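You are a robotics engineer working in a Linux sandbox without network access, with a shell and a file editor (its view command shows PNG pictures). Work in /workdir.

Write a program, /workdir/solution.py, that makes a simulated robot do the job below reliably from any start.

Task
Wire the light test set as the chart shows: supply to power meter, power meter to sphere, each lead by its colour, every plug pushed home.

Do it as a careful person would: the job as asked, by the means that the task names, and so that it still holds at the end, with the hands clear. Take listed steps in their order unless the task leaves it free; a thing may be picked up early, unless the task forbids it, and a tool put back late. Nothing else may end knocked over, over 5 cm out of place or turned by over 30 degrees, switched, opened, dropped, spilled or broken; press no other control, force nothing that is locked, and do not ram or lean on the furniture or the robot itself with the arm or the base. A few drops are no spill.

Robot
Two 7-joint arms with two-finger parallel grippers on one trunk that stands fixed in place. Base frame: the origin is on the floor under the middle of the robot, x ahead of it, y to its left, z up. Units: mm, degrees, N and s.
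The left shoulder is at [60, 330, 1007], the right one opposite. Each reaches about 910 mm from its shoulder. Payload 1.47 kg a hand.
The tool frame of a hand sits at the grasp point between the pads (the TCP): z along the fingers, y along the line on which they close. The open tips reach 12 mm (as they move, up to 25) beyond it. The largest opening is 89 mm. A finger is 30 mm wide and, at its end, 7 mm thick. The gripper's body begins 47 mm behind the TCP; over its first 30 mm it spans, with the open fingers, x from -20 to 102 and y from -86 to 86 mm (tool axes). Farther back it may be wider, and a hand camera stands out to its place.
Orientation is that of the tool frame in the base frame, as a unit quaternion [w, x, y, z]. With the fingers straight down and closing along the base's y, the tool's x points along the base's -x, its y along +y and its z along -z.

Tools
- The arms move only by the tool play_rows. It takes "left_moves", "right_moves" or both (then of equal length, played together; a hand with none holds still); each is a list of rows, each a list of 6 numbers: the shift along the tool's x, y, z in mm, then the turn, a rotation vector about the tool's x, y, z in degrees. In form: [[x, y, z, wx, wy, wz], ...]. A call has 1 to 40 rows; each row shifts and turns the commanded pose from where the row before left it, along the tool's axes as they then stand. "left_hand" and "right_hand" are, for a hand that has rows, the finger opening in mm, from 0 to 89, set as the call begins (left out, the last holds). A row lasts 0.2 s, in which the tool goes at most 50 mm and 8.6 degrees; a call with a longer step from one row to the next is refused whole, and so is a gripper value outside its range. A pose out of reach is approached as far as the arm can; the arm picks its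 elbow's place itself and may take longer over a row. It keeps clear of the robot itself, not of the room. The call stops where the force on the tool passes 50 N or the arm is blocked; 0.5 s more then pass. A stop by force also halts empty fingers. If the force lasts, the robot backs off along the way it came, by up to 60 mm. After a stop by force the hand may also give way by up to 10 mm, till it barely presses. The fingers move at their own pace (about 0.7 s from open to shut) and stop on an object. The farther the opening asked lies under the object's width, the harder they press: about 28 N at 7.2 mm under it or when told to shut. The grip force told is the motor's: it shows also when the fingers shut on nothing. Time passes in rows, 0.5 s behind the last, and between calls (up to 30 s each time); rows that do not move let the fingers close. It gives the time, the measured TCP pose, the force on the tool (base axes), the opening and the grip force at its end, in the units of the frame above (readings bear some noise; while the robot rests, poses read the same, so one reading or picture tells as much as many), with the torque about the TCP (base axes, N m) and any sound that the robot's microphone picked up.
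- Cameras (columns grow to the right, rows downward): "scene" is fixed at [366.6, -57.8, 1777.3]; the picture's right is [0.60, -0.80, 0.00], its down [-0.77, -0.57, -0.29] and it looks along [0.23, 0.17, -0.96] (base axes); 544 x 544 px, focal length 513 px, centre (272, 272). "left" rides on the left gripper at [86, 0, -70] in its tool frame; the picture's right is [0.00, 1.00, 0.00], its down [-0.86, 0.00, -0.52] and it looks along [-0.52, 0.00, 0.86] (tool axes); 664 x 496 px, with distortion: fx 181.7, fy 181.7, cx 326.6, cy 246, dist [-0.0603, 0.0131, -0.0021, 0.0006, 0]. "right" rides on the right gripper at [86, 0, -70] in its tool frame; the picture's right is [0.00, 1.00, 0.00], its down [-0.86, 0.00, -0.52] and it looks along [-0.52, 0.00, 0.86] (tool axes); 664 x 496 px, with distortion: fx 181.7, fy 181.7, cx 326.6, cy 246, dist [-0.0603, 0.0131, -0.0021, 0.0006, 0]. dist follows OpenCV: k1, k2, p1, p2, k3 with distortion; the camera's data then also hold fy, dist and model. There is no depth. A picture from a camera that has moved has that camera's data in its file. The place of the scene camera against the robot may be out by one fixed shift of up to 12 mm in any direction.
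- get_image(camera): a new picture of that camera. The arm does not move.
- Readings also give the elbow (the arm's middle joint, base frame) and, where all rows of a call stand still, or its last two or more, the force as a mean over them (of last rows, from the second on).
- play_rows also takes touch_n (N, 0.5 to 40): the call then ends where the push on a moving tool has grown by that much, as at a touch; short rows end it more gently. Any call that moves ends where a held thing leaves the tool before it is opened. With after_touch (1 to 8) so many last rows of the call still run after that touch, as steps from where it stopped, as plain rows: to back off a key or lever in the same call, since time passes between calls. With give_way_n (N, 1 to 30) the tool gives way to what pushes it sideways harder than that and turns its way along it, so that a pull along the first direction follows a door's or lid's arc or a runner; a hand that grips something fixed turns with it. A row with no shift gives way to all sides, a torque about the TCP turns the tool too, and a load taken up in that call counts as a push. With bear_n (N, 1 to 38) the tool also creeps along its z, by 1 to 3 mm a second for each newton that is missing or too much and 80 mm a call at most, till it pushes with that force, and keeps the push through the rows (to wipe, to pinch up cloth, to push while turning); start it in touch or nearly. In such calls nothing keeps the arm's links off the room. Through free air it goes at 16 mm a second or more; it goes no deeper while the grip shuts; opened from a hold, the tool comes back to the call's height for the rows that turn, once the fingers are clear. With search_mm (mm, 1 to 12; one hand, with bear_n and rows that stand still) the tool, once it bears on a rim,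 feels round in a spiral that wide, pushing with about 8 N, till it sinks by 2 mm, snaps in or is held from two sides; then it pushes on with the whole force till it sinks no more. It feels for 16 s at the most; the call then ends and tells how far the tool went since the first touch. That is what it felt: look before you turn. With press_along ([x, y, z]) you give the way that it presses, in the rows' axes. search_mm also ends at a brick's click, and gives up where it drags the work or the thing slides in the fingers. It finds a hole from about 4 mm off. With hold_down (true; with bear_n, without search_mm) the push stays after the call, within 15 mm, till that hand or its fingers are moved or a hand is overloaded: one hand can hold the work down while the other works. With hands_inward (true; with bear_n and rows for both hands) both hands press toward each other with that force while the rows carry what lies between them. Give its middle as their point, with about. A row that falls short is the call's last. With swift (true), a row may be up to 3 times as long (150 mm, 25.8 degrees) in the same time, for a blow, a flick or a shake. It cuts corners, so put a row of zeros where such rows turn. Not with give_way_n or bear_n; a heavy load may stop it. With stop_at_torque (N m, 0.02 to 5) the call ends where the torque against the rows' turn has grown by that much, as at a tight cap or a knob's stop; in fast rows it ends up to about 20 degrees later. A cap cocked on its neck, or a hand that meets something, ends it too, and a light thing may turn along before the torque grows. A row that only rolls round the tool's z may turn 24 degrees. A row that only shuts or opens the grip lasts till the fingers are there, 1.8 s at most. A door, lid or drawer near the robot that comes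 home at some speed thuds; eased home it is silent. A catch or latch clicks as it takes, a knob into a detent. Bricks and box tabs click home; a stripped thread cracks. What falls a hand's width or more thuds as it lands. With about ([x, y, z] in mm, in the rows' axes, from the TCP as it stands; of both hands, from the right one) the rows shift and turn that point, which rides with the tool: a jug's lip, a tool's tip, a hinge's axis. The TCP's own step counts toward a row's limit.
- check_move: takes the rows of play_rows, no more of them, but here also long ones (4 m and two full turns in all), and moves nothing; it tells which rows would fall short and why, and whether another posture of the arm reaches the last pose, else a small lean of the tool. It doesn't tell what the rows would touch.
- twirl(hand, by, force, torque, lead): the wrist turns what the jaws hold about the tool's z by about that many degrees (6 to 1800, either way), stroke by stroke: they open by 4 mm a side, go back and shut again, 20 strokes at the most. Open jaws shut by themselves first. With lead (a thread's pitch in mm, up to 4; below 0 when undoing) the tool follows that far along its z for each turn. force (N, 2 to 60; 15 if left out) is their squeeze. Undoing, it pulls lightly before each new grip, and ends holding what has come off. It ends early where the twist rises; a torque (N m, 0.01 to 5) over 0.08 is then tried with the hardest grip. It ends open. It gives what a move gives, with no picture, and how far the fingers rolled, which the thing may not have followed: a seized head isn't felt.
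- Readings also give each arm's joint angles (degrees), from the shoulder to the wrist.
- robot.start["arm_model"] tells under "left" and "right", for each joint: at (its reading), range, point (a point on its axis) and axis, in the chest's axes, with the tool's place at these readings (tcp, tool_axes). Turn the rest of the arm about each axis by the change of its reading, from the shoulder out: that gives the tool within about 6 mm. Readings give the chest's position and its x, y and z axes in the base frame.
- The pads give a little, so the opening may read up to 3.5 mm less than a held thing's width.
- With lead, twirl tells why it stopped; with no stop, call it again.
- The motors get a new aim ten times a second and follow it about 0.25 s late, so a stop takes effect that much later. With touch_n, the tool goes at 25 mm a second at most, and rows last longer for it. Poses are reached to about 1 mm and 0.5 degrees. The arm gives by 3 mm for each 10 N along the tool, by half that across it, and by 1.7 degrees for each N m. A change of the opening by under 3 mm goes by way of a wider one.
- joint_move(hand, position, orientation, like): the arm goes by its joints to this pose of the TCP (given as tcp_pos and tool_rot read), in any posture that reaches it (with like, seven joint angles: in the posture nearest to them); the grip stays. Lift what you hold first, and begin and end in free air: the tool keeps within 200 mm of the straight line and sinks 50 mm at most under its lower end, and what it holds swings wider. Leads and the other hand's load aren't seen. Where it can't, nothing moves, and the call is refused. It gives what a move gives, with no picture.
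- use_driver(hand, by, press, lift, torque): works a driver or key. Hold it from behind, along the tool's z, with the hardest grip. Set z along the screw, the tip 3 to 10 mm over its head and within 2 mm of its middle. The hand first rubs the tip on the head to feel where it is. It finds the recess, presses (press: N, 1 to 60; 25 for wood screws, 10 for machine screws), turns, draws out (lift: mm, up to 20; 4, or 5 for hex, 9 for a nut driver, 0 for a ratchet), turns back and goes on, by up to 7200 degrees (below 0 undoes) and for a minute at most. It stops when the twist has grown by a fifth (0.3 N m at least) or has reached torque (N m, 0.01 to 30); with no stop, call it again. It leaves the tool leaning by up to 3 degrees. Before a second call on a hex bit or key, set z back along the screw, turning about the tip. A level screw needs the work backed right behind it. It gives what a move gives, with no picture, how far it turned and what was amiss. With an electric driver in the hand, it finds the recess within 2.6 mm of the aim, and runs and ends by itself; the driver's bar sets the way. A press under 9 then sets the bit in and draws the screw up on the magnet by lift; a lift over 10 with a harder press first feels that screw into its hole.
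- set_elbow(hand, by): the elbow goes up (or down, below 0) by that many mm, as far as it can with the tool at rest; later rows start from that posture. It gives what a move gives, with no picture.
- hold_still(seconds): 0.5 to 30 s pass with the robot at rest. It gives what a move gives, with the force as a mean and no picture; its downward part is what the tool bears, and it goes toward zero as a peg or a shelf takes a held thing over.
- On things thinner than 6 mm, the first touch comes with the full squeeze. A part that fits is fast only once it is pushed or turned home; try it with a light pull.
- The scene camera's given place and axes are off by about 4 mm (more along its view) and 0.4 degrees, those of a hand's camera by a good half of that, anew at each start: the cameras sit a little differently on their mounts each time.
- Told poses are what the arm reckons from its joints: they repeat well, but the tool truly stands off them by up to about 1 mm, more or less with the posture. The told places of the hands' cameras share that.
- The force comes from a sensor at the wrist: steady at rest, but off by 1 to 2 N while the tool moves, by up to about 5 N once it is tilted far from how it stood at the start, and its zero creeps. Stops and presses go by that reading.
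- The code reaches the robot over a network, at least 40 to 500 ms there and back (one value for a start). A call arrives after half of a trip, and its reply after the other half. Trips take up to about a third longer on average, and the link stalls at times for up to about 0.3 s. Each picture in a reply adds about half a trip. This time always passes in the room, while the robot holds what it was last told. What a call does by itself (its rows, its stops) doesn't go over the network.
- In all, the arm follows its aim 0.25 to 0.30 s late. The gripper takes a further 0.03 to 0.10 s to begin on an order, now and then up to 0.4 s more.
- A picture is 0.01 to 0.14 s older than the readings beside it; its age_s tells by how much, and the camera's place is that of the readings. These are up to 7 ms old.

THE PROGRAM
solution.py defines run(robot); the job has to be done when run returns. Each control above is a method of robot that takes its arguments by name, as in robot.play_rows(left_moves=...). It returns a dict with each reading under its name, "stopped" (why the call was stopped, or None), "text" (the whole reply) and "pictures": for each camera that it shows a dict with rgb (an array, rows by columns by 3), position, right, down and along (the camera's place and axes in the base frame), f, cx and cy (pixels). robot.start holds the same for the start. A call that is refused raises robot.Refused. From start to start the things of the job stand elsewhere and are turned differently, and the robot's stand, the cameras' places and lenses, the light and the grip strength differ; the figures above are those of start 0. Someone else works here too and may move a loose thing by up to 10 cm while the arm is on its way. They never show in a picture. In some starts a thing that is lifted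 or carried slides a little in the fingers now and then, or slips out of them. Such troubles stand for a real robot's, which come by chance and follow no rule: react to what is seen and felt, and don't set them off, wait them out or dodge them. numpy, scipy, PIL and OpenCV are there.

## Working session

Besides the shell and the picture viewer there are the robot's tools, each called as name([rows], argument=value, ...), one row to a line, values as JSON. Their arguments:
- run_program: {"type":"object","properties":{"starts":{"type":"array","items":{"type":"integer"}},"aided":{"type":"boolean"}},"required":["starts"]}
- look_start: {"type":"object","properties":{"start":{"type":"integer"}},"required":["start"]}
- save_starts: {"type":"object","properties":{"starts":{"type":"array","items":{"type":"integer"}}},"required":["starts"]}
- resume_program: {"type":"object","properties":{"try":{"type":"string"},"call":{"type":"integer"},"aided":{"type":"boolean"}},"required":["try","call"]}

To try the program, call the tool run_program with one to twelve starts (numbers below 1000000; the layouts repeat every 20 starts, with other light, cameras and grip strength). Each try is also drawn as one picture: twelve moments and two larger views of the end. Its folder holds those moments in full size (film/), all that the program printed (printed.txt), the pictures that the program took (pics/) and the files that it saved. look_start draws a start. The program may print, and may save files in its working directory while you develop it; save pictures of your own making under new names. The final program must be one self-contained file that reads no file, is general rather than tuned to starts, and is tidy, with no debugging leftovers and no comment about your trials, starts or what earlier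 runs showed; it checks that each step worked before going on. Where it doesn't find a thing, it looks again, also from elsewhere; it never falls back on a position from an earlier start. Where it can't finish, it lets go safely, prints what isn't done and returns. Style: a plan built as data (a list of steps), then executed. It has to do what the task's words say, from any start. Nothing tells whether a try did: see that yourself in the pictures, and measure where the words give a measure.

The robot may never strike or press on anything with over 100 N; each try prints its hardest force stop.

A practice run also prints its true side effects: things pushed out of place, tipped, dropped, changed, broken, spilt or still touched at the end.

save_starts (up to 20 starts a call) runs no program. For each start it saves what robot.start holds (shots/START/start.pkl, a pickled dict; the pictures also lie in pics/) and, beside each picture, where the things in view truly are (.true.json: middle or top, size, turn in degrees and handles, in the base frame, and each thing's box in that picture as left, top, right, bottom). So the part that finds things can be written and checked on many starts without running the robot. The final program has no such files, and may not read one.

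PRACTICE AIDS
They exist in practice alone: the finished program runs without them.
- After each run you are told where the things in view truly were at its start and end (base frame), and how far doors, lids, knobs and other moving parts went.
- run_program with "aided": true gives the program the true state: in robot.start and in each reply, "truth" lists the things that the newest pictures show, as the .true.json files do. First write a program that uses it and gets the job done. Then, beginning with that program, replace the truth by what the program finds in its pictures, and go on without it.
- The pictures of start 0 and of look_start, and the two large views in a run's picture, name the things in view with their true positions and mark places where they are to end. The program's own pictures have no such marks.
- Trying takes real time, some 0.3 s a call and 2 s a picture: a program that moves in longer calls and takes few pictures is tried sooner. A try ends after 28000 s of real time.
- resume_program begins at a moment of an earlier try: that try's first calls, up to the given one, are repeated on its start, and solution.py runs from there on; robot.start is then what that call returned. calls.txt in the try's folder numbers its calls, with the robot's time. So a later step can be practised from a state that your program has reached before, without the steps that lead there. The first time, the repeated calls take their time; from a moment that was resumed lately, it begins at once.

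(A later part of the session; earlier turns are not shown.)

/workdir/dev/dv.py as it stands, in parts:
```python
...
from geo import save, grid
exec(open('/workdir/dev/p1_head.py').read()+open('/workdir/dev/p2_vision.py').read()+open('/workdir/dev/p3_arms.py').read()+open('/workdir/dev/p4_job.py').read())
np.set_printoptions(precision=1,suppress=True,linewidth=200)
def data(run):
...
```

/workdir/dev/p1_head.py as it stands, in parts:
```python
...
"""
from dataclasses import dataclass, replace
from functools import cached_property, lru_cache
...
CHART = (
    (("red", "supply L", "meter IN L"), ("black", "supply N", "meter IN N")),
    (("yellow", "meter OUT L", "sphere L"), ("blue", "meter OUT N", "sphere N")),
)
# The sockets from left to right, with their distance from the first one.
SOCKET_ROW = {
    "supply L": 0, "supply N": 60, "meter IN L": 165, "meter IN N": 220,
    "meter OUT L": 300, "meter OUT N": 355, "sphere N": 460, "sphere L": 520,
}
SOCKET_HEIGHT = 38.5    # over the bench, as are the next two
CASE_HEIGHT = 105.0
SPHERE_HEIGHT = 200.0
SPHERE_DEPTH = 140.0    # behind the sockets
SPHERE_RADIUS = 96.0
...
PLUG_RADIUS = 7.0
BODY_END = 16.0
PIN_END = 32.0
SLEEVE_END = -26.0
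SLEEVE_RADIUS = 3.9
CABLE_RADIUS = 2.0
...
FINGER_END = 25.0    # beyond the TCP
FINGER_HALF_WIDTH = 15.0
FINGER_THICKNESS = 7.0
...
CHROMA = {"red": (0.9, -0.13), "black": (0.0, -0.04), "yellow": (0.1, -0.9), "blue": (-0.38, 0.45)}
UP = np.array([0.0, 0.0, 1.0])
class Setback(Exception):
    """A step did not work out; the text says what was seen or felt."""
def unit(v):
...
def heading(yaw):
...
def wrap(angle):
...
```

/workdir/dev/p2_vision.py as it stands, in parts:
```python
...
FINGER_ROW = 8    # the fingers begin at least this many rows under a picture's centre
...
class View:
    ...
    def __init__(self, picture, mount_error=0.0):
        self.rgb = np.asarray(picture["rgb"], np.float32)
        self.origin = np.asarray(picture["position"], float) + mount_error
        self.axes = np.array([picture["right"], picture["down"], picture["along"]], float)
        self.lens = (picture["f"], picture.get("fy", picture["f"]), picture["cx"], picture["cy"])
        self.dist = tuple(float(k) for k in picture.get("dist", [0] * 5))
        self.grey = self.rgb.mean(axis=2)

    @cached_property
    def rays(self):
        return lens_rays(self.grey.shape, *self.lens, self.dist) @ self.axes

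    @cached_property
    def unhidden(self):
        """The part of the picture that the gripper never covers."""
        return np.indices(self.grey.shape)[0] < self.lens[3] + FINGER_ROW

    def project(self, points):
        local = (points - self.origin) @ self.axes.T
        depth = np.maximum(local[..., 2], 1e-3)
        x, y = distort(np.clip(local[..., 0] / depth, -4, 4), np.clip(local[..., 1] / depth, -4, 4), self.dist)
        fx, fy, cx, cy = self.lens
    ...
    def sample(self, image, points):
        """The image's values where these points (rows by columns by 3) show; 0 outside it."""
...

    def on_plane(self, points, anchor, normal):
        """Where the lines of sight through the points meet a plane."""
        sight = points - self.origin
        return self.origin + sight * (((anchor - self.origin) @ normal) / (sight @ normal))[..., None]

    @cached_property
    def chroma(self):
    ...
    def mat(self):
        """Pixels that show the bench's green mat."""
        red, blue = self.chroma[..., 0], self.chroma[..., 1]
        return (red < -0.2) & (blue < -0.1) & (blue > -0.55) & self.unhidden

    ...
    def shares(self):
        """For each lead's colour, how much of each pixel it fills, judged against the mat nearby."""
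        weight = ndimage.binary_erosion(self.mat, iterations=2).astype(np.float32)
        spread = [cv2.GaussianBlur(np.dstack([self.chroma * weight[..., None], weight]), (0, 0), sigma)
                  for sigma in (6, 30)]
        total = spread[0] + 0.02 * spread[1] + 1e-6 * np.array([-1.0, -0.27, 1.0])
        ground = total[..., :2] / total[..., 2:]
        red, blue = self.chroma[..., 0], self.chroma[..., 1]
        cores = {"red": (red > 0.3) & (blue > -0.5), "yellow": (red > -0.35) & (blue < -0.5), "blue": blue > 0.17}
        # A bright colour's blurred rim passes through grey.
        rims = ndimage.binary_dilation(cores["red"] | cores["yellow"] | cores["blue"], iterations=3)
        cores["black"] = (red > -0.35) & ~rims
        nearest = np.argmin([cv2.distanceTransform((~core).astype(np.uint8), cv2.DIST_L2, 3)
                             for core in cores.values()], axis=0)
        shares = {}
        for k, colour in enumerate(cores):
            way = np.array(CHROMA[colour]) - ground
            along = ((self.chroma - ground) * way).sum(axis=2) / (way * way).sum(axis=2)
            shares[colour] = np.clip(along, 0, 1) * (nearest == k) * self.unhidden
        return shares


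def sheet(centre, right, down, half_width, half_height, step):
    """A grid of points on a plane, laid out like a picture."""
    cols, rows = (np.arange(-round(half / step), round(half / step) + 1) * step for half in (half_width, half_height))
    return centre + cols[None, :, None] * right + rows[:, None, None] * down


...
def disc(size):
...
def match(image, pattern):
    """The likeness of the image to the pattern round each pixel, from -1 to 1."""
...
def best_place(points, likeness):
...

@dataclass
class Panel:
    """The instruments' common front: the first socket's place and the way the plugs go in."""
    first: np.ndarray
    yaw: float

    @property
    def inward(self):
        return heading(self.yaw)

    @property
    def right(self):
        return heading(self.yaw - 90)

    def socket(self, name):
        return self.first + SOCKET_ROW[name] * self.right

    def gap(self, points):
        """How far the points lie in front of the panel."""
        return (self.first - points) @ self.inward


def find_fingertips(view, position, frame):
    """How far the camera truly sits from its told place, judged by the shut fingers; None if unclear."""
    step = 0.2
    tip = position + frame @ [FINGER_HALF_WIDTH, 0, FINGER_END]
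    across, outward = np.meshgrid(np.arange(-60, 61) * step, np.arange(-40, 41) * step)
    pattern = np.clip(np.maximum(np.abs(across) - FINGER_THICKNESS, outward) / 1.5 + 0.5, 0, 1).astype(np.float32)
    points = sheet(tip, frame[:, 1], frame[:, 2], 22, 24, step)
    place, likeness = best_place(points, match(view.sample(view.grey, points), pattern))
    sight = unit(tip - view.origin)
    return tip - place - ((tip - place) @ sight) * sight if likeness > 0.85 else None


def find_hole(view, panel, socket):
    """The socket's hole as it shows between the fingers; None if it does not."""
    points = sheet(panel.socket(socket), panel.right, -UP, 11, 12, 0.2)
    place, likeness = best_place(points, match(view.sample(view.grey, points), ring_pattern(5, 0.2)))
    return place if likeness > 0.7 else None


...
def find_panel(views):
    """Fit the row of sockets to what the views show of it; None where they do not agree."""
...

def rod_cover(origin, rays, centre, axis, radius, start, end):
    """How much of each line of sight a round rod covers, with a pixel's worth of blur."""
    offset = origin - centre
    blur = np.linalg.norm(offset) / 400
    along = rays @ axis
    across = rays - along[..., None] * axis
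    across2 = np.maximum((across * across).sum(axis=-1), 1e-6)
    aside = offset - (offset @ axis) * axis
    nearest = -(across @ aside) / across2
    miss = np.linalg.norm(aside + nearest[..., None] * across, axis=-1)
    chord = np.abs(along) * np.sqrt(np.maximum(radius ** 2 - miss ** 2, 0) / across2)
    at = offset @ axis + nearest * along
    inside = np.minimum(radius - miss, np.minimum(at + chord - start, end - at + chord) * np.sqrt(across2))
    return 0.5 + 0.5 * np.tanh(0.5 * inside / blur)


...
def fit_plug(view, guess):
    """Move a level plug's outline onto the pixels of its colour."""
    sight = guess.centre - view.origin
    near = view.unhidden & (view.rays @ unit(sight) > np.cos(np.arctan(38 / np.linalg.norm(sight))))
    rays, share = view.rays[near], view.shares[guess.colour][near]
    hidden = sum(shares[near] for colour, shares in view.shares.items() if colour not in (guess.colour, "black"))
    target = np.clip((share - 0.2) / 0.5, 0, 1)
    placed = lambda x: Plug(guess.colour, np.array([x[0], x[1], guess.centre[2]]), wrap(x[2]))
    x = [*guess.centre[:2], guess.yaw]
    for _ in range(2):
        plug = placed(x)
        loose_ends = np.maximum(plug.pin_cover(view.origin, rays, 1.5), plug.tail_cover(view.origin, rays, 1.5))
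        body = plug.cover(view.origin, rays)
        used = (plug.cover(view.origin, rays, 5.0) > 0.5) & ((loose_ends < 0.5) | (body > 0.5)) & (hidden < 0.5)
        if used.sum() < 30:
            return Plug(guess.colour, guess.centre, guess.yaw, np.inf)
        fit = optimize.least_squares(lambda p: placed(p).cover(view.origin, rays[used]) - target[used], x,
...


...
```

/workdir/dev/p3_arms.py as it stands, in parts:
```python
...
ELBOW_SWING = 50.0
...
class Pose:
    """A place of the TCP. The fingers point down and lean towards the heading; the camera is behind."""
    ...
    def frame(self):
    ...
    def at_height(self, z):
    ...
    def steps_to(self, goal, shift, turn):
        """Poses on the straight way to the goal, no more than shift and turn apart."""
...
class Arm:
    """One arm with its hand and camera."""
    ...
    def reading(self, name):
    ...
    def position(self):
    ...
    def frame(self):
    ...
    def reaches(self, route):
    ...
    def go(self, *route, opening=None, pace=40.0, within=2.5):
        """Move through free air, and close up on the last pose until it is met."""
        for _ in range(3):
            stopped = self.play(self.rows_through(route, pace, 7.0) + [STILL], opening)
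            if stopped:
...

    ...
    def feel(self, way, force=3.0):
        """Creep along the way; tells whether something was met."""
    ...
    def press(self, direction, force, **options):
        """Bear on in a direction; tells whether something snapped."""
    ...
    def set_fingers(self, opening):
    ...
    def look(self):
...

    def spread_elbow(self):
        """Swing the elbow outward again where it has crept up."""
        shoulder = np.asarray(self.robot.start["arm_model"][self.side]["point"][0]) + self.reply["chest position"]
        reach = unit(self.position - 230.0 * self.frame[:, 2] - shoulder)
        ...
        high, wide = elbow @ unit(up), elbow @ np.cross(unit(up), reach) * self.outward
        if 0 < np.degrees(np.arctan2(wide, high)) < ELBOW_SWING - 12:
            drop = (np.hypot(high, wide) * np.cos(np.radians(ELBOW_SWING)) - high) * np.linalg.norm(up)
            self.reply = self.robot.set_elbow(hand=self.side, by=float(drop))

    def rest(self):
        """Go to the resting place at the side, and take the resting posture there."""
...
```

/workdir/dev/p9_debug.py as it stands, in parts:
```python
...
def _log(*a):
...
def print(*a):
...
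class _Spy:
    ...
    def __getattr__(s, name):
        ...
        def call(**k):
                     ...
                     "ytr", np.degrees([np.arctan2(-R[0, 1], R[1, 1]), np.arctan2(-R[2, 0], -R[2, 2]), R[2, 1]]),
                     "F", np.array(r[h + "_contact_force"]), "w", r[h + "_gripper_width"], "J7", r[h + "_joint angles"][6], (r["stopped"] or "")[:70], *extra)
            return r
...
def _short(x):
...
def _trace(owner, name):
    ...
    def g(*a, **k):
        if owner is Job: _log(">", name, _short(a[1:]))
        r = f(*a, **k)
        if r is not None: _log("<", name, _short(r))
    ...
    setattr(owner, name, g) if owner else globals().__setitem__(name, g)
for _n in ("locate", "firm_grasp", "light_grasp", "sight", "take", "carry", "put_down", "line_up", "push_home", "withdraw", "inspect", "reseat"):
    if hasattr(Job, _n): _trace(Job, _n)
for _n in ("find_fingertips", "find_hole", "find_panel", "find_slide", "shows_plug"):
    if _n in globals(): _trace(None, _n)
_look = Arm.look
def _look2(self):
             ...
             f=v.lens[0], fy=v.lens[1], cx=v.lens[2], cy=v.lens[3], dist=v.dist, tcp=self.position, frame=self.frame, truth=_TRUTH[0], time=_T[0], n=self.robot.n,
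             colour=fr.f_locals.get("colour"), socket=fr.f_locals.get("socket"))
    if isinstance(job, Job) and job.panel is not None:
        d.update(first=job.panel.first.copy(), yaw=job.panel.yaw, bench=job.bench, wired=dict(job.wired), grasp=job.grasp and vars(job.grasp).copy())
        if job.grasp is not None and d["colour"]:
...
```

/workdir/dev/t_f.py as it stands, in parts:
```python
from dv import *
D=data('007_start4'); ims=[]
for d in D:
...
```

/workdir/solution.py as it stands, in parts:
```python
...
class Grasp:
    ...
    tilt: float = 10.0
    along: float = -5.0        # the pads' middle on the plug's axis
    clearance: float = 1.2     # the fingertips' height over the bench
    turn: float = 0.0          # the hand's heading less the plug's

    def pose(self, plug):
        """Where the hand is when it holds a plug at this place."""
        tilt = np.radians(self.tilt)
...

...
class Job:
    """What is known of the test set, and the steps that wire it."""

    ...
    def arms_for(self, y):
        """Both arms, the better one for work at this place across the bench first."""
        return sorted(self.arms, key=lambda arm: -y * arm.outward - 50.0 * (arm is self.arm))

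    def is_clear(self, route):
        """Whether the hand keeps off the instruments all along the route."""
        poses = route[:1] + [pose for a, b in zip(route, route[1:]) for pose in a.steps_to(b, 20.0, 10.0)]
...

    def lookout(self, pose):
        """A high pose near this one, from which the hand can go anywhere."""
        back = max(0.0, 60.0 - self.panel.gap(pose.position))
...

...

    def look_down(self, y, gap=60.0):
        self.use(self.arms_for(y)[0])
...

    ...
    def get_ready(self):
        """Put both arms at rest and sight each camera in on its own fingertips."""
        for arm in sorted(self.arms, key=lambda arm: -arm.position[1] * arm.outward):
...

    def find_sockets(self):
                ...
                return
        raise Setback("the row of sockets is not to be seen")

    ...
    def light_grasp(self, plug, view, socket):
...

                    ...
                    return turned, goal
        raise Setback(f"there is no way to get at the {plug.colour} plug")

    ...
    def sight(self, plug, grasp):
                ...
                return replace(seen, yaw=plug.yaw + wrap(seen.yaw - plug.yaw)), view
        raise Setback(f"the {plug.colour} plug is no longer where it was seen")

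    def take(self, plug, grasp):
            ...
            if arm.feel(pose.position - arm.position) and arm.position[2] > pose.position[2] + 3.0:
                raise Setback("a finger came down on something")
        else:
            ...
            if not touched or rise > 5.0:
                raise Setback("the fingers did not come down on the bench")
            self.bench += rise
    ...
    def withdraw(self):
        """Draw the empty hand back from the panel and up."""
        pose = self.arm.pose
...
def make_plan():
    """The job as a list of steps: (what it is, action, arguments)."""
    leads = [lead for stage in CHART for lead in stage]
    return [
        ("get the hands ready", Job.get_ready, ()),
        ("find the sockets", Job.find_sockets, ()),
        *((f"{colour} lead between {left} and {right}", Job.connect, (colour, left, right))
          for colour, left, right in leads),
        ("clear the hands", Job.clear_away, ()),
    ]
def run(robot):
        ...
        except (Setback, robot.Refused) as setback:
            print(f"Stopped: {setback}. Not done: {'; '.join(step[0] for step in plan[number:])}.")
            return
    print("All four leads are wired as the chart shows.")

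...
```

View /workdir/dev/m1.png

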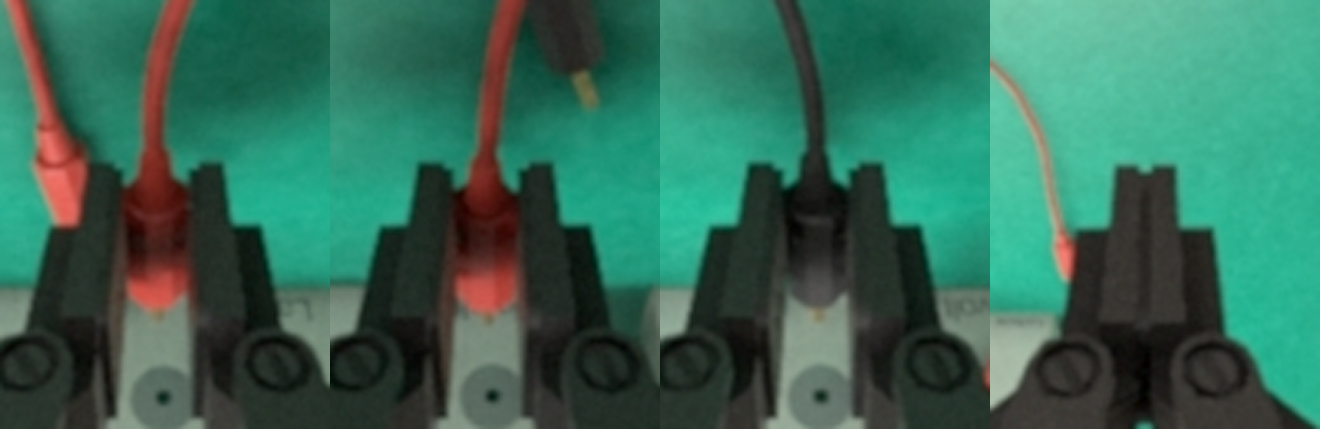

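```bash
cd /workdir/dev; sed -i 's/SOCKET_HEIGHT = 38.5 /SOCKET_HEIGHT = 40.0 /' p1_head.py; python - <<'E'
s=open('p2_vision.py').read()
# View: a mask of usable pixels that can be narrowed to the bench
s=s.replace('''        self.grey = self.rgb.mean(axis=2)
''','''        self.grey = self.rgb.mean(axis=2)
        self.usable = np.indices(self.grey.shape)[0] < self.lens[3] + FINGER_ROW
''')
s=s.replace('''    @cached_property
    def unhidden(self):
        """The part of the picture that the gripper never covers."""
        return np.indices(self.grey.shape)[0] < self.lens[3] + FINGER_ROW

''','''    def keep_to_bench(self, panel, bench):
        """Leave out the pixels that look past the bench in front of the panel."""
        fall = np.maximum(-self.rays[..., 2:], 1e-3)
        self.usable &= panel.gap(self.origin + self.rays * (self.origin[2] - bench) / fall) > 4.0

''')
s=s.replace("self.unhidden","self.usable").replace("view.unhidden","view.usable")
s=s.replace('''    def on_plane(self, points, anchor, normal):
        """Where the lines of sight through the points meet a plane."""
        sight = points - self.origin
        return self.origin + sight * (((anchor - self.origin) @ normal) / (sight @ normal))[..., None]

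''','''    def colours_at(self, points):
        return self.sample(self.rgb, points) + 10.0

''')
s=s.replace('''        return shares


def sheet(''','''        return shares

    def others(self, colour):
        """How much of each pixel the other leads fill."""
        return sum(share for other, share in self.shares.items() if other != colour)


def sheet(''')
a=s.index("def rod_cover(")
s=s[:a]+'''@dataclass
class Rod:
    """A round piece of a lead, reaching from start to end along its axis."""
    centre: np.ndarray
    axis: np.ndarray
    radius: float
    start: float
    end: float

    def cover(self, origin, rays, margin=0.0):
        """How much of each line of sight the rod covers, with a pixel's worth of blur."""
        radius, start, end = self.radius + margin, self.start - margin, self.end + margin
        offset = origin - self.centre
        blur = np.linalg.norm(offset) / 400
        along = rays @ self.axis
        across = rays - along[..., None] * self.axis
        across2 = np.maximum((across * across).sum(axis=-1), 1e-6)
        aside = offset - (offset @ self.axis) * self.axis
        nearest = -(across @ aside) / across2
        miss = np.linalg.norm(aside + nearest[..., None] * across, axis=-1)
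        chord = np.abs(along) * np.sqrt(np.maximum(radius ** 2 - miss ** 2, 0) / across2)
        at = offset @ self.axis + nearest * along
        inside = np.minimum(radius - miss, np.minimum(at + chord - start, end - at + chord) * np.sqrt(across2))
        return 0.5 + 0.5 * np.tanh(0.5 * inside / blur)


def cover(rods, origin, rays, margin=0.0):
    return np.max([rod.cover(origin, rays, margin) for rod in rods], axis=0)


@dataclass
class Plug:
    """A level plug: its colour, the middle of its body, the way its pin points, and how well it matched."""
    colour: str
    centre: np.ndarray
    yaw: float
    misfit: float = 0.0

    @property
    def axis(self):
        return heading(self.yaw)

    @property
    def shell(self):
        """The coloured parts: body and sleeve."""
        return [Rod(self.centre, self.axis, PLUG_RADIUS + 0.2, -BODY_END, BODY_END),
                Rod(self.centre, self.axis, SLEEVE_RADIUS, SLEEVE_END, 0.0)]

    @property
    def pin(self):
        return Rod(self.centre, self.axis, CABLE_RADIUS, BODY_END, PIN_END)

    @property
    def tail(self):
        """The cable's first stretch."""
        return Rod(self.centre, self.axis, CABLE_RADIUS, SLEEVE_END - 20.0, SLEEVE_END)

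    def masked(self, view, points):
        """How much of what the view shows at these points is this plug."""
        rays = unit(points - view.origin)
        own = view.sample(view.shares[self.colour], points)
        own *= cover([*self.shell, self.tail], view.origin, rays, 2.5) > 0.5
        return np.maximum(own, self.pin.cover(view.origin, rays, 2.0) > 0.5)


class Stretch(Plug):
    """A short stretch of bare cable, held like a plug; its axis points to the plug's end of the lead."""

    def masked(self, view, points):
        rod = Rod(self.centre, self.axis, CABLE_RADIUS, -60.0, 60.0)
        own = view.sample(view.shares[self.colour], points)
        return own * (rod.cover(view.origin, unit(points - view.origin), 8.0) > 0.5)


def fit_plug(view, guess):
    """Move a plug's outline onto the pixels of its colour, passing over those that other leads hide."""
    sight = guess.centre - view.origin
    near = view.usable & (view.rays @ unit(sight) > np.cos(np.arctan(38 / np.linalg.norm(sight))))
    hidden = ndimage.binary_dilation(view.others(guess.colour) > 0.3)[near]
    rays, target = view.rays[near], np.clip((view.shares[guess.colour][near] - 0.2) / 0.5, 0, 1)
    placed = lambda x: Plug(guess.colour, np.array([x[0], x[1], guess.centre[2]]), wrap(x[2]))
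    x = [*guess.centre[:2], guess.yaw]
    for _ in range(2):
        plug = placed(x)
        shell = cover(plug.shell, view.origin, rays) > 0.5
        ends = cover([plug.pin, plug.tail], view.origin, rays, 1.5) > 0.5
        used = (cover(plug.shell, view.origin, rays, 5.0) > 0.5) & (shell | ~ends) & ~hidden
        if (used & shell).sum() < 20:
            return replace(guess, misfit=np.inf)
        fit = optimize.least_squares(lambda p: cover(placed(p).shell, view.origin, rays[used]) - target[used], x,
                                     x_scale=[1, 1, 4], diff_step=1e-4, max_nfev=15)
        x = fit.x
    plug = placed(x)
    shell = cover(plug.shell, view.origin, rays)
    shown = max(shell[used].sum(), 1.0)
    return replace(plug, misfit=float(np.sum(fit.fun ** 2) / shown + 0.15 * (1 - shown / max(shell.sum(), 1.0))))


def trace_cable(view, plug, length):
    """The cable from the plug's rear end on, as stretches 6 mm apart, as far as it can be followed."""
    scent = cv2.GaussianBlur(view.shares[plug.colour] + 0.5 * view.others(plug.colour), (0, 0), 1.0)
    point, yaw, path = plug.centre + SLEEVE_END * plug.axis - 3.0 * UP, plug.yaw, []
    turns = np.arange(-27.0, 28.0, 3.0)
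    for _ in range(round(length / 6.0)):
        fan = point - np.arange(4.0, 15.0, 2.0)[:, None, None] * np.array([heading(yaw + turn) for turn in turns])
        strength = view.sample(scent, fan).mean(axis=0) - 0.002 * np.abs(turns)
        if strength.max() < 0.2:
            break
        yaw += turns[np.argmax(strength)]
        point = point - 6.0 * heading(yaw)
        path.append(Stretch(plug.colour, point, yaw))
    return path


def find_plugs(view, colour, bench, seated):
    """The loose plugs of one colour that the view shows from steeply above, best match first."""
    foot = np.array([*view.origin[:2], bench + PLUG_RADIUS])
    points = sheet(foot, heading(-90), heading(180), 330, 330, 1.0)
    steep = np.linalg.norm(points - foot, axis=2) < 1.3 * (view.origin[2] - foot[2])
    free = np.zeros(points.shape[:2], np.uint8)
    mat = np.argwhere(ndimage.binary_opening(view.sample(view.mat, points) > 0.5, iterations=4))
    if len(mat) > 2:
        cv2.fillConvexPoly(free, cv2.convexHull(mat[:, ::-1].astype(np.int32)), 1)
    for plug in seated:
        if plug.colour == colour:
            free[cover(plug.shell, view.origin, unit(points - view.origin), 3.0) > 0.5] = 0
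    own = (view.sample(view.shares[colour], points) > 0.45) * free
    across = (view.sample(view.others(colour), points) > 0.3) * cv2.dilate(own, disc(11))
    plugs = []
    for solid in (own, own | across):
        labels, count = ndimage.label(cv2.morphologyEx(solid, cv2.MORPH_OPEN, disc(9)))
        for label in range(1, count + 1):
            blob = labels == label
            if not 130 < own[blob].sum() < 2500 or steep[blob].mean() < 0.5:
                continue
            middle, long_way = points[blob].mean(axis=0), np.linalg.eigh(np.cov(points[blob][:, :2].T))[1][:, 1]
            if any(np.linalg.norm(middle - plug.centre) < 12 and plug.misfit < 0.1 for plug in plugs):
                continue
            yaw = np.degrees(np.arctan2(long_way[1], long_way[0]))
            both_ways = [fit_plug(view, Plug(colour, middle, yaw + turn)) for turn in (0, 180)]
            plugs.append(min(both_ways, key=lambda p: p.misfit - 0.03 * len(trace_cable(view, p, 30.0))))
    return distinct(plug for plug in plugs if plug.misfit < 0.28)


def distinct(plugs):
    """The best match of each plug that was seen more than once, best first."""
    kept = []
    for plug in sorted(plugs, key=lambda p: p.misfit):
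        if all(np.linalg.norm(plug.centre - other.centre) > 13 for other in kept):
            kept.append(plug)
    return kept


def in_the_way(views, points, thing):
    """How many of the points hold something other than this plug or stretch, by all views that show them."""
    taken, shown = np.ones(points.shape[:2], bool), np.zeros(points.shape[:2], bool)
    for view in views:
        usable = view.sample(view.usable, points) > 0.99
        taken &= ~usable | (view.sample(view.others(None), points) - thing.masked(view, points) > 0.4)
        shown |= usable
    return int((taken & shown).sum())


def colour_of(view, plug, start, end):
    """The lead's colour nearest to that of the plug's top between two places on its axis, and its brightness."""
    middle = plug.centre + (start + end) / 2 * plug.axis + (PLUG_RADIUS - 1.0) * UP
    rgb = np.median(view.colours_at(sheet(middle, heading(plug.yaw - 90), plug.axis, 2, (end - start) / 2, 1.0)),
                    axis=(0, 1))
    return min(CHROMA, key=lambda name: np.linalg.norm(np.log(rgb[::2] / rgb[1]) - CHROMA[name])), rgb.mean()


def find_slide(view, plug):
    """How far a held plug's front end shows off its due place, against the panel; None if it does not show."""
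    step, front, right = 0.25, plug.centre + BODY_END * plug.axis, heading(plug.yaw - 90)
    ahead = unit(np.cross(right, front - view.origin))
    edge = front + PLUG_RADIUS * (UP @ ahead) * ahead
    window = sheet(edge, right, ahead, 5, 6, step)
    pattern = cover(plug.shell, view.origin, unit(window - view.origin)).astype(np.float32)
    points = sheet(edge, right, ahead, 5.5, 16, step)
    tone = np.log(view.colours_at(points))
    likeness = np.max([np.abs(match(image, pattern))
                       for image in (tone[..., 1], tone[..., 0] - tone[..., 2])], axis=0)
    likeness[match(tone[..., 1], pattern) == -1] = 0
    place, score = best_place(points, likeness)
    return float((place - edge) @ ahead) if score > 0.7 else None


def shows_plug(view, plug):
    """Whether the view shows a plug of this colour standing out of the panel here."""
    colour, brightness = colour_of(view, plug, -10.0, 0.0)
    beside = plug.centre + BODY_END * plug.axis + 20.0 * heading(plug.yaw - 90) * np.array([[[-1.0], [1.0]]])
    return colour == plug.colour and (colour != "black" or brightness < 0.75 * view.colours_at(beside).max(axis=1).mean())
'''
open('p2_vision.py','w').write(s)

s=open('p3_arms.py').read()
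s=s.replace("for _ in range(3):\n            stopped","for _ in range(2):\n            stopped")
s=s.replace('''    def spread_elbow(self):
        """Swing the elbow outward again where it has crept up."""
''','''    def spread_elbow(self):
        """Swing the elbow outward again where it has crept up or inward."""
''')
s=s.replace('''        if 0 < np.degrees(np.arctan2(wide, high)) < ELBOW_SWING - 12:
''','''        swing = np.degrees(np.arctan2(wide, high))
        if swing < 3.0:
            pose = self.pose
            self.rest()
            self.go(pose)
        elif swing < ELBOW_SWING - 12.0:
''')
open('p3_arms.py','w').write(s)
E
cat > p4_job.py <<'E'

# ---------------------------------------------------------------------- grasps

CARRY = 60.0        # a plug is carried this far over the bench, above all cables
LOOKOUT = 160.0     # the TCP's height over the bench between plugs
STANDOFF = 50.0     # from the pin's tip to the socket, while lining up
FEW = 10            # so many points of a grasp's room may seem taken by noise

# Points on the outside of the gripper, its camera and the wrist, in the tool's axes.
HAND_OUTLINE = np.array([(x, y * side, z) for side in (-1, 0, 1) for x, y, z in (
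    (-15, 22, 25), (15, 22, 25), (-18, 45, -25), (18, 45, -25), (-20, 58, -50), (20, 58, -50),
    (-38, 50, -80), (38, 50, -80), (-62, 35, -85), (-62, 35, -120), (-45, 45, -160), (45, 45, -160),
    (-45, 45, -220), (45, 45, -220), (102, 22, -52), (115, 22, -80), (100, 22, -100))], float)


@dataclass
class Grasp:
    """A way to hold a plug, or a stretch of its cable, from above."""
    opening: float
    tilt: float
    along: float = -5.0             # the pads' middle on the plug's axis
    clearance: float = 1.2          # the fingertips' height over the bench
    turn: float = 0.0               # the hand's heading less the plug's
    radius: float = PLUG_RADIUS     # of what is held

    def pose(self, plug):
        """Where the hand is when it holds a plug at this place."""
        tilt = np.radians(self.tilt)
        depth = FINGER_END + (self.clearance - self.radius + FINGER_HALF_WIDTH * np.sin(tilt)) / np.cos(tilt)
        pose = Pose(plug.centre + self.along * plug.axis, plug.yaw + self.turn, self.tilt)
        return pose.moved(-depth * pose.frame[:, 2])

    def room(self, plug):
        """Points of the room that the fingers need, and that a plug's pin needs to be lifted."""
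        along, aside, high = np.meshgrid(np.arange(-28.0, 35.0, 1.5), np.arange(-24.0, 25.0, 1.5),
                                         np.arange(2.0, 45.0, 3.0))
        fingers = (np.abs(along - self.along) < FINGER_HALF_WIDTH + 1.5) \
            & (np.abs(aside) < self.opening / 2 + FINGER_THICKNESS + 0.06 * high) \
            & ((high > 10.0) | (self.clearance < 2 * CABLE_RADIUS))
        pin = (along > 0) & (np.abs(aside) < PLUG_RADIUS) & (high > 13.0) & (self.radius == PLUG_RADIUS)
        local = np.stack([along, aside, high - self.radius], axis=-1)[fingers | pin]
        return (plug.centre + local @ [plug.axis, heading(plug.yaw + 90), UP])[None]


# Holds firm enough to push a plug home, best first.
FIRM_GRASPS = [Grasp(opening, tilt) for tilt in (10.0, 15.0) for opening in (26.0, 21.0)]
# Holds that pass over cables on the bench, good for laying a plug down elsewhere.
LIGHT_GRASPS = [Grasp(opening, tilt, clearance=4.8) for tilt in (4.0, 12.0) for opening in (26.0, 21.0)]
# A hold on the cable, for towing a plug out from under others.
CABLE_GRASP = Grasp(17.0, 2.0, along=0.0, clearance=0.5, radius=CABLE_RADIUS)


# --------------------------------------------------------------------- the job

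TRIES = 8           # for each plug
PUSH = 18.0         # N, as are the next two
HARD_PUSH = 26.0
FIRM_PULL = 13.0    # draws a plug that has not snapped in, but not one that has
MOST_SLIDE = 3.0    # a plug that sits farther off in the fingers is taken anew


class Job:
    """What is known of the test set, and the steps that wire it."""

    def __init__(self, robot):
        self.robot = robot
        self.arms = [Arm(robot, "left"), Arm(robot, "right")]
        self.arm = self.arms[0]    # the one at work; the other rests
        self.panel = None
        self.bench = None          # its height
        self.bench_felt = False
        self.wired = set()         # sockets
        self.last_seen = {}        # colour: where its loose plugs were
        self.setbacks = Counter()  # by socket
        self.socket = None         # the one being worked for
        self.grasp = None          # how something is being held

    # Getting about

    def use(self, arm):
        if arm is not self.arm:
            self.arm.rest()
            self.arm = arm

    def arms_for(self, y):
        """Both arms, the better one for work at this place across the bench first."""
        return sorted(self.arms, key=lambda arm: -y * arm.outward - 140.0 * (arm is self.arm))

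    def is_clear(self, route):
        """Whether the hand keeps off the instruments all along the route."""
        poses = route[:1] + [pose for a, b in zip(route, route[1:]) for pose in a.steps_to(b, 20.0, 10.0)]
        points = np.concatenate([pose.position + HAND_OUTLINE @ pose.frame.T for pose in poses])
        sphere = (self.panel.socket("sphere N") + self.panel.socket("sphere L")) / 2
        sphere = sphere + SPHERE_DEPTH * self.panel.inward + (SPHERE_HEIGHT - SOCKET_HEIGHT) * UP
        off_cases = np.maximum(self.panel.gap(points), points[:, 2] - self.bench - CASE_HEIGHT)
        return min(off_cases.min(), np.linalg.norm(points - sphere, axis=1).min() - SPHERE_RADIUS) > 4.0

    def lookout(self, pose):
        """A high pose near this one, from which the hand can go anywhere."""
        back = max(0.0, 60.0 + 60.0 * min(abs(pose.yaw) / 90.0, 1.0) - self.panel.gap(pose.position))
        return pose.at_height(self.bench + LOOKOUT).moved(-back * self.panel.inward)

    def in_socket(self, socket, gap=BODY_END - PIN_END):
        """The socket's plug in line with it, with this gap before the pin; pushed home if none is given."""
        centre = self.panel.socket(socket) - (gap + PIN_END) * self.panel.inward
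        return Plug(SOCKET_COLOUR[socket], centre, self.panel.yaw)

    def look_down(self, y, gap, height=LOOKOUT, tilt=5.0):
        """A view of the bench with the TCP at this place across it and this far from the panel."""
        self.use(self.arms_for(y)[0])
        place = self.panel.first + (self.panel.first[1] - y) * self.panel.right - gap * self.panel.inward
        self.arm.go(Pose(place, self.panel.yaw, tilt).at_height(self.bench + height), opening=26.0)
        self.arm.spread_elbow()
        view = self.arm.look()
        view.keep_to_bench(self.panel, self.bench)
        return view

    def look_at(self, place):
        """A close view from as straight above the place as the instruments allow."""
        return self.look_down(place[1], max(self.panel.gap(place) - 75.0, 42.0), height=115.0, tilt=2.0)

    # Finding things

    def get_ready(self):
        """Put both arms at rest and sight each camera in on its own fingertips."""
        for arm in sorted(self.arms, key=lambda arm: -arm.position[1] * arm.outward):
            arm.rest()
            arm.set_fingers(0.0)
            for shift in ([-50, 40 * arm.outward, -60], [80, -120 * arm.outward, 0], [-30, 80 * arm.outward, 60]):
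                error = find_fingertips(arm.look(), arm.position, arm.frame)
                if error is not None:
                    arm.mount_error = arm.frame.T @ error
                    break
                arm.go(arm.pose.moved(np.array(shift, float)))

    def find_sockets(self):
        for x, y, z in ((470, 150, 950), (430, 100, 920), (450, 240, 980)):
            views = []
            for arm in self.arms[::-1]:
                arm.go(Pose(np.array([x, y * arm.outward, z], float), 0.0, 30.0), opening=89.0)
                views.append(arm.look())
                arm.rest()
            self.panel = find_panel(views)
            if self.panel is not None:
                self.bench = self.panel.first[2] - SOCKET_HEIGHT
                return
        raise Setback("the row of sockets is not to be seen")

    def loose_plugs(self, view, colour):
        return find_plugs(view, colour, self.bench, [self.in_socket(socket, -12.0) for socket in SOCKET_ROW
                                                     if socket in self.wired])

    def locate(self, empty):
        """The loose plugs for these sockets, and the views taken; looks along the bench if need be."""
        wanted = Counter(SOCKET_COLOUR[socket] for socket in empty)
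        y = np.mean([self.last_seen.get(SOCKET_COLOUR[socket], self.panel.socket(socket))[1] for socket in empty])
        found, views = {colour: [] for colour in wanted}, []
        for aside, gap in product((0, -110, 110, -300, 300), (60, 170)):
            count = sum(len(plugs) for plugs in found.values())
            if count == len(empty) or (count and len(views) >= 2):
                break
            views.append(self.look_down(np.clip(y + aside, -480, 480), gap))
            for colour in wanted:
                found[colour] = distinct(found[colour] + self.loose_plugs(views[-1], colour))[:wanted[colour]]
        for colour, plugs in found.items():
            if plugs:
                self.last_seen[colour] = np.mean([plug.centre for plug in plugs], axis=0)
        return [plug for plugs in found.values() for plug in plugs], views

    def look_again(self, plug):
        """The plug as a close view shows it, and that view."""
        view = self.look_at(plug.centre)
        seen = [other for other in self.loose_plugs(view, plug.colour) + [fit_plug(view, plug)]
                if np.linalg.norm(other.centre - plug.centre) < 20]
        best = min(seen, key=lambda other: other.misfit, default=None)
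        if best is None or best.misfit > 0.45:
            raise Setback(f"the {plug.colour} plug is no longer where it was seen")
        return (best if best.misfit < plug.misfit + 0.08 else plug), view

    # Choosing what to do

    def pair_up(self, plugs, empty):
        """Each plug with its socket, so that no lead crosses itself."""
        for colour in CHROMA:
            sockets = [socket for socket in empty if SOCKET_COLOUR[socket] == colour]
            ends = sorted((plug for plug in plugs if plug.colour == colour), key=lambda plug: -plug.centre[1])
            if len(ends) == 1:
                sockets.sort(key=lambda socket: np.linalg.norm(self.panel.socket(socket) - ends[0].centre))
            yield from zip(ends, sockets)

    def drawback(self, plug, socket, plugs, views):
        """How much speaks against doing this plug next."""
        lead = [self.in_socket(other, 150.0).centre for other in SOCKET_ROW if SOCKET_COLOUR[other] == plug.colour]
        bend = self.in_socket(socket, 90.0).centre
        cable = np.concatenate([np.linspace(self.in_socket(socket, 0.0).centre, bend),
                                np.linspace(bend, np.mean(lead, axis=0))])
        others = [other for other in plugs if other is not plug]
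        covers = sum(np.linalg.norm((cable - other.centre)[:, :2], axis=1).min() < 30.0 for other in others)
        pulls = sum(np.linalg.norm(self.panel.socket(socket) - other.centre)
                    for other in others if other.colour == plug.colour)
        hemmed_in = in_the_way(views, FIRM_GRASPS[1].room(plug), plug) > FEW
        return 300.0 * hemmed_in + 200.0 * covers + 0.5 * pulls + 100.0 * self.setbacks[socket] - 0.1 * plug.centre[1]

    def approach(self, grasp, plug):
        above = grasp.pose(plug).moved(CARRY * UP)
        return [self.lookout(above), above]

    def carry_route(self, grasp, plug, goal):
        start, end = grasp.pose(plug), grasp.pose(goal)
        top = self.bench + grasp.radius + (CARRY if grasp.radius == PLUG_RADIUS else 3.0)
        return [start.moved((top - plug.centre[2]) * UP), end.moved((top - goal.centre[2]) * UP), end]

    def first_possible(self, options, beyond=0.0):
        """The first (grasp, plug, goal) that an arm can carry out, with that arm put to work; None if none."""
        routes = []
        for grasp, plug, goal in options:
            route = [*self.approach(grasp, plug), grasp.pose(plug), *self.carry_route(grasp, plug, goal)]
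            if self.is_clear(route):
                routes.append(((grasp, plug, goal), route + [route[-1].moved(beyond * goal.axis)]))
        if routes:
            # A wrist turns farther outward than inward, so the heading counts as well as the place.
            taken, left = routes[0][1][2], routes[0][1][-1]
            for arm in self.arms_for((taken.position[1] + left.position[1]) / 2 + np.clip(2 * taken.yaw, -200, 200)):
                for option, route in routes:
                    if all(-70 < pose.yaw * arm.outward < 240 for pose in route):
                        self.use(arm)
                        if arm.reaches(route):
                            return option
        return None

    def firm_hold(self, plug, views):
        """A hold that brings the plug right into its socket."""
        goal = self.in_socket(self.socket, STANDOFF)
        return self.first_possible([(grasp, plug, goal) for grasp in FIRM_GRASPS
                                    if in_the_way(views, grasp.room(plug), plug) <= FEW], STANDOFF + 26.0)

    def free_places(self, plug, views):
        """Bare spots on the mat for the plug, the handiest for its socket first."""
        wish = self.in_socket(self.socket, 100.0).centre
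        wish[2] = plug.centre[2]
        points = sheet((wish + plug.centre) / 2, self.panel.right, self.panel.inward, 300, 200, 2.0)
        bare = np.max([view.sample(view.mat, points) + plug.masked(view, points) for view in views], axis=0) > 0.5
        taken = np.max([view.sample(view.others(plug.colour), points) for view in views], axis=0) > 0.4
        room = ndimage.uniform_filter((bare & ~taken).astype(float), (37, 27))
        gap, moved = self.panel.gap(points), np.linalg.norm(points - plug.centre, axis=2)
        cost = 3000 * (1 - room) + np.linalg.norm(points - wish, axis=2) + 0.5 * moved
        cost[(gap < 80) | (gap > 200) | (moved < 25)] = np.inf
        for _ in range(3):
            place, _ = best_place(points, -cost)
            cost[np.linalg.norm(points - place, axis=2) < 60] = np.inf
            yield place + 12.0 * UP

    def light_hold(self, plug, views, allowed=FEW):
        """A hold, either way round, that brings the plug to a bare spot with its pin towards the panel."""
        grasps = [grasp for grasp in LIGHT_GRASPS if in_the_way(views, grasp.room(plug), plug) <= allowed]
        places = list(self.free_places(plug, views)) if grasps else []
        return self.first_possible([(replace(grasp, turn=turn), plug, Plug(plug.colour, place, part * plug.yaw))
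                                    for part, turn, place, grasp in product((0.0, 0.5), (0, 180, -180), places, grasps)
                                    if abs(plug.yaw + turn) < 240])

    def cable_hold(self, plug, views):
        """A hold on a bare stretch of the cable, and where to pull it so that the plug comes to lie free."""
        views = [*views, self.look_at(plug.centre - 75.0 * plug.axis)]
        path = trace_cable(views[-1], plug, 150.0)
        level = lambda thing, radius: replace(thing, centre=np.array([*thing.centre[:2], self.bench + radius]))
        spots = [level(spot, PLUG_RADIUS) for spot in path[2:] if 70.0 < self.panel.gap(spot.centre) < 250.0]
        if not spots:
            return None
        spot = min(spots, key=lambda spot: max(in_the_way(views, FIRM_GRASPS[0].room(spot), spot), FEW))
        pull = np.linalg.norm(spot.centre - plug.centre) + 10.0
        grips = [level(replace(grip, yaw=wrap((before.yaw + grip.yaw + after.yaw) / 3)), CABLE_RADIUS)
                 for before, grip, after in zip(path[1::2], path[2::2], path[3::2])]
        grips.sort(key=lambda grip: max(in_the_way(views, CABLE_GRASP.room(grip), grip), FEW))
        return self.first_possible([
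            (replace(CABLE_GRASP, turn=turn), grip, replace(grip, centre=grip.centre - pull * grip.axis + 3.0 * UP))
            for grip, turn in product(grips[:3], (0, 180, -180)) if abs(grip.yaw + turn) < 120])

    # Handling a lead

    def take(self, grasp, plug):
        """Feel down to the bench astride the plug, and grip it."""
        arm, pose = self.arm, grasp.pose(plug)
        arm.go(*self.approach(grasp, plug), opening=grasp.opening)
        arm.go(pose.moved(20.0 * UP), pace=20.0, within=1.2)
        if grasp.clearance > 2 * CABLE_RADIUS and self.bench_felt:
            if arm.feel(pose.position - arm.position) and arm.position[2] > pose.position[2] + 3.0:
                raise Setback("a finger came down on something")
        else:
            touched = arm.feel(pose.position - arm.position - 16.0 * UP)
            rise = arm.position[2] + grasp.clearance - pose.position[2]
            if not touched or rise > (3.0 if self.bench_felt else 10.0):
                raise Setback("the fingers did not come down on the bench")
            self.bench, self.bench_felt = self.bench + rise, True
            self.panel.first[2] = self.bench + SOCKET_HEIGHT
            arm.shift(pose.position + rise * UP - arm.position)
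        self.grasp = grasp
        arm.set_fingers(0.0)
        if not 2 * grasp.radius - 2.5 < arm.width < 2 * grasp.radius + 1.5 + 3.0 * (grasp.clearance != 1.2):
            self.let_go()
            raise Setback(f"the fingers shut to {arm.width:.1f} mm, which is not the width they went for")

    def carry(self, plug, goal):
        width = self.arm.width
        self.arm.go(*self.carry_route(self.grasp, plug, goal), pace=20.0)
        if self.arm.width < width / 2:
            raise Setback(f"the {plug.colour} lead has slipped out of the fingers")

    def let_go(self):
        self.arm.set_fingers(self.grasp.opening)
        self.grasp = None

    def put_down(self):
        """Lay what is held on the bench, away from the panel."""
        arm = self.arm
        if arm.width > CABLE_RADIUS:
            room = 85.0 - self.panel.gap(arm.position)
            if room > 0:
                arm.feel(-room * self.panel.inward, FIRM_PULL)
            lying = self.grasp.pose(Plug("", (self.bench + self.grasp.radius + 1.0) * UP, 0.0))
            arm.feel((lying.position[2] - arm.position[2]) * UP)
        self.let_go()

    def withdraw(self):
        """Draw the empty hand back from the panel and up."""
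        pose = self.arm.pose
        if pose.position[2] < self.bench + LOOKOUT - 50.0:
            back = pose.moved(-np.clip(45.0 - self.panel.gap(pose.position), 0.0, 6.0) * self.panel.inward)
            self.arm.go(back, back.moved(45.0 * UP), self.lookout(back), pace=30.0)

    def line_up(self):
        """Check the plug in the fingers; tells the hand's pose that puts its pin on the hole."""
        arm, view = self.arm, self.arm.look()
        due = self.in_socket(self.socket, STANDOFF)
        held = replace(due, centre=due.centre + arm.position - self.grasp.pose(due).position)
        slide = find_slide(view, held)
        if slide is None or abs(slide) > MOST_SLIDE:
            raise Setback("the plug does not sit right in the fingers")
        if colour_of(view, held, 8.0, 13.0)[0] != held.colour:
            raise Setback(f"the plug in the fingers is not {held.colour}")
        hole = find_hole(view, self.panel, self.socket)
        if hole is None:
            arm.go(self.grasp.pose(self.in_socket(self.socket, STANDOFF / 2)), pace=15.0)
            hole = find_hole(arm.look(), self.panel, self.socket)
        if hole is None:
            raise Setback(f"the hole of {self.socket} is not to be seen")
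        aside = (hole - self.panel.socket(self.socket)) @ self.panel.right
        return self.grasp.pose(self.in_socket(self.socket, 0.0)).moved(aside * self.panel.right)

    def push_home(self):
        """Feel the pin into the hole, push until it snaps, try it with a pull, and let go."""
        arm, inward = self.arm, self.panel.inward
        snapped = arm.press(inward, PUSH, search_mm=5.0)
        home = self.grasp.pose(self.in_socket(self.socket)).position
        if not snapped and (home - arm.position) @ inward < 11.0 and arm.width > PLUG_RADIUS:
            snapped = arm.press(inward, HARD_PUSH)
        seated = arm.position
        if snapped:
            arm.shift(-3.0 * inward, pace=1.0)
            holds = arm.reading("contact_force") @ inward > 2.0
        else:
            holds = arm.feel(-22.0 * inward, FIRM_PULL) and (seated - arm.position) @ inward < 3.0
        if not holds or arm.width < PLUG_RADIUS:
            raise Setback(f"the plug does not hold in {self.socket}")
        self.wired.add(self.socket)
        self.let_go()

    def insert(self):
        self.arm.go(self.line_up().moved(-9.0 * self.panel.inward), pace=15.0, within=0.7)
        self.arm.feel(30.0 * self.panel.inward)
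        self.push_home()

    def reseat(self):
        """Grip a plug that was left standing in its socket, and push it home."""
        grasp, plug = FIRM_GRASPS[0], self.in_socket(self.socket, -5.0)
        self.use(self.arms_for(2 * plug.centre[1])[0])
        self.arm.go(*self.approach(grasp, plug), grasp.pose(plug).moved(20.0 * UP), opening=grasp.opening)
        self.arm.feel(grasp.pose(plug).position - self.arm.position)
        self.grasp = grasp
        self.arm.set_fingers(0.0)
        self.push_home()

    def advance(self, empty):
        """Bring one loose plug home, or else to where it can be taken better."""
        plugs, views = self.locate(empty)
        for self.socket in empty:
            if len(plugs) < len(empty) and shows_plug(views[0], self.in_socket(self.socket, -10.0)):
                return self.reseat()
        if not plugs:
            raise Setback("no loose plug is to be seen")
        plug, self.socket = min(self.pair_up(plugs, empty), key=lambda pair: self.drawback(*pair, plugs, views))
        plug, view = self.look_again(plug)
        views.append(view)
        hold = self.firm_hold(plug, views) if self.setbacks[self.socket] % 3 < 2 else None
        if hold is not None:
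            self.take(*hold[:2])
            self.carry(*hold[1:])
            return self.insert()
        self.setbacks[self.socket] += 1
        hold = (self.light_hold(plug, views) or self.cable_hold(plug, views)
                or self.light_hold(plug, views, allowed=np.inf))
        if hold is None:
            raise Setback(f"there is no way to get at the {plug.colour} plug")
        self.take(*hold[:2])
        self.carry(*hold[1:])
        self.put_down()

    def connect(self, sockets):
        """Work until all these sockets hold their plugs."""
        for _ in range(TRIES * len(sockets)):
            empty = [socket for socket in sockets if socket not in self.wired]
            if not empty:
                return
            try:
                self.advance(empty)
            except (Setback, self.robot.Refused) as setback:
                print(f"{self.socket}: {setback}; trying again.")
                self.setbacks[self.socket] += 1
                if self.grasp is not None:
                    self.put_down()
            self.withdraw()
        if not self.wired.issuperset(sockets):
            raise Setback("the tries are used up")

    def inspect(self):
        """Look at every socket, and wire again any that has lost its plug."""
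        for sockets in STAGES[::-1]:
            y = np.mean([self.panel.socket(socket)[1] for socket in sockets])
            unseen = sockets
            for aside in (0.0, 70.0, -70.0):
                if unseen:
                    view = self.look_down(y + aside, 60.0)
                    unseen = [socket for socket in unseen if not shows_plug(view, self.in_socket(socket))]
            self.wired.difference_update(unseen)
            self.connect(sockets)

    def clear_away(self):
        self.arm.rest()


def make_plan():
    """The job as a list of steps: (what it is, action, arguments)."""
    return [
        ("get the hands ready", Job.get_ready, ()),
        ("find the sockets", Job.find_sockets, ()),
        ("wire the supply to the power meter", Job.connect, (STAGES[0],)),
        ("wire the power meter to the sphere", Job.connect, (STAGES[1],)),
        ("look the wiring over", Job.inspect, ()),
        ("clear the hands", Job.clear_away, ()),
    ]


def run(robot):
    job, plan = Job(robot), make_plan()
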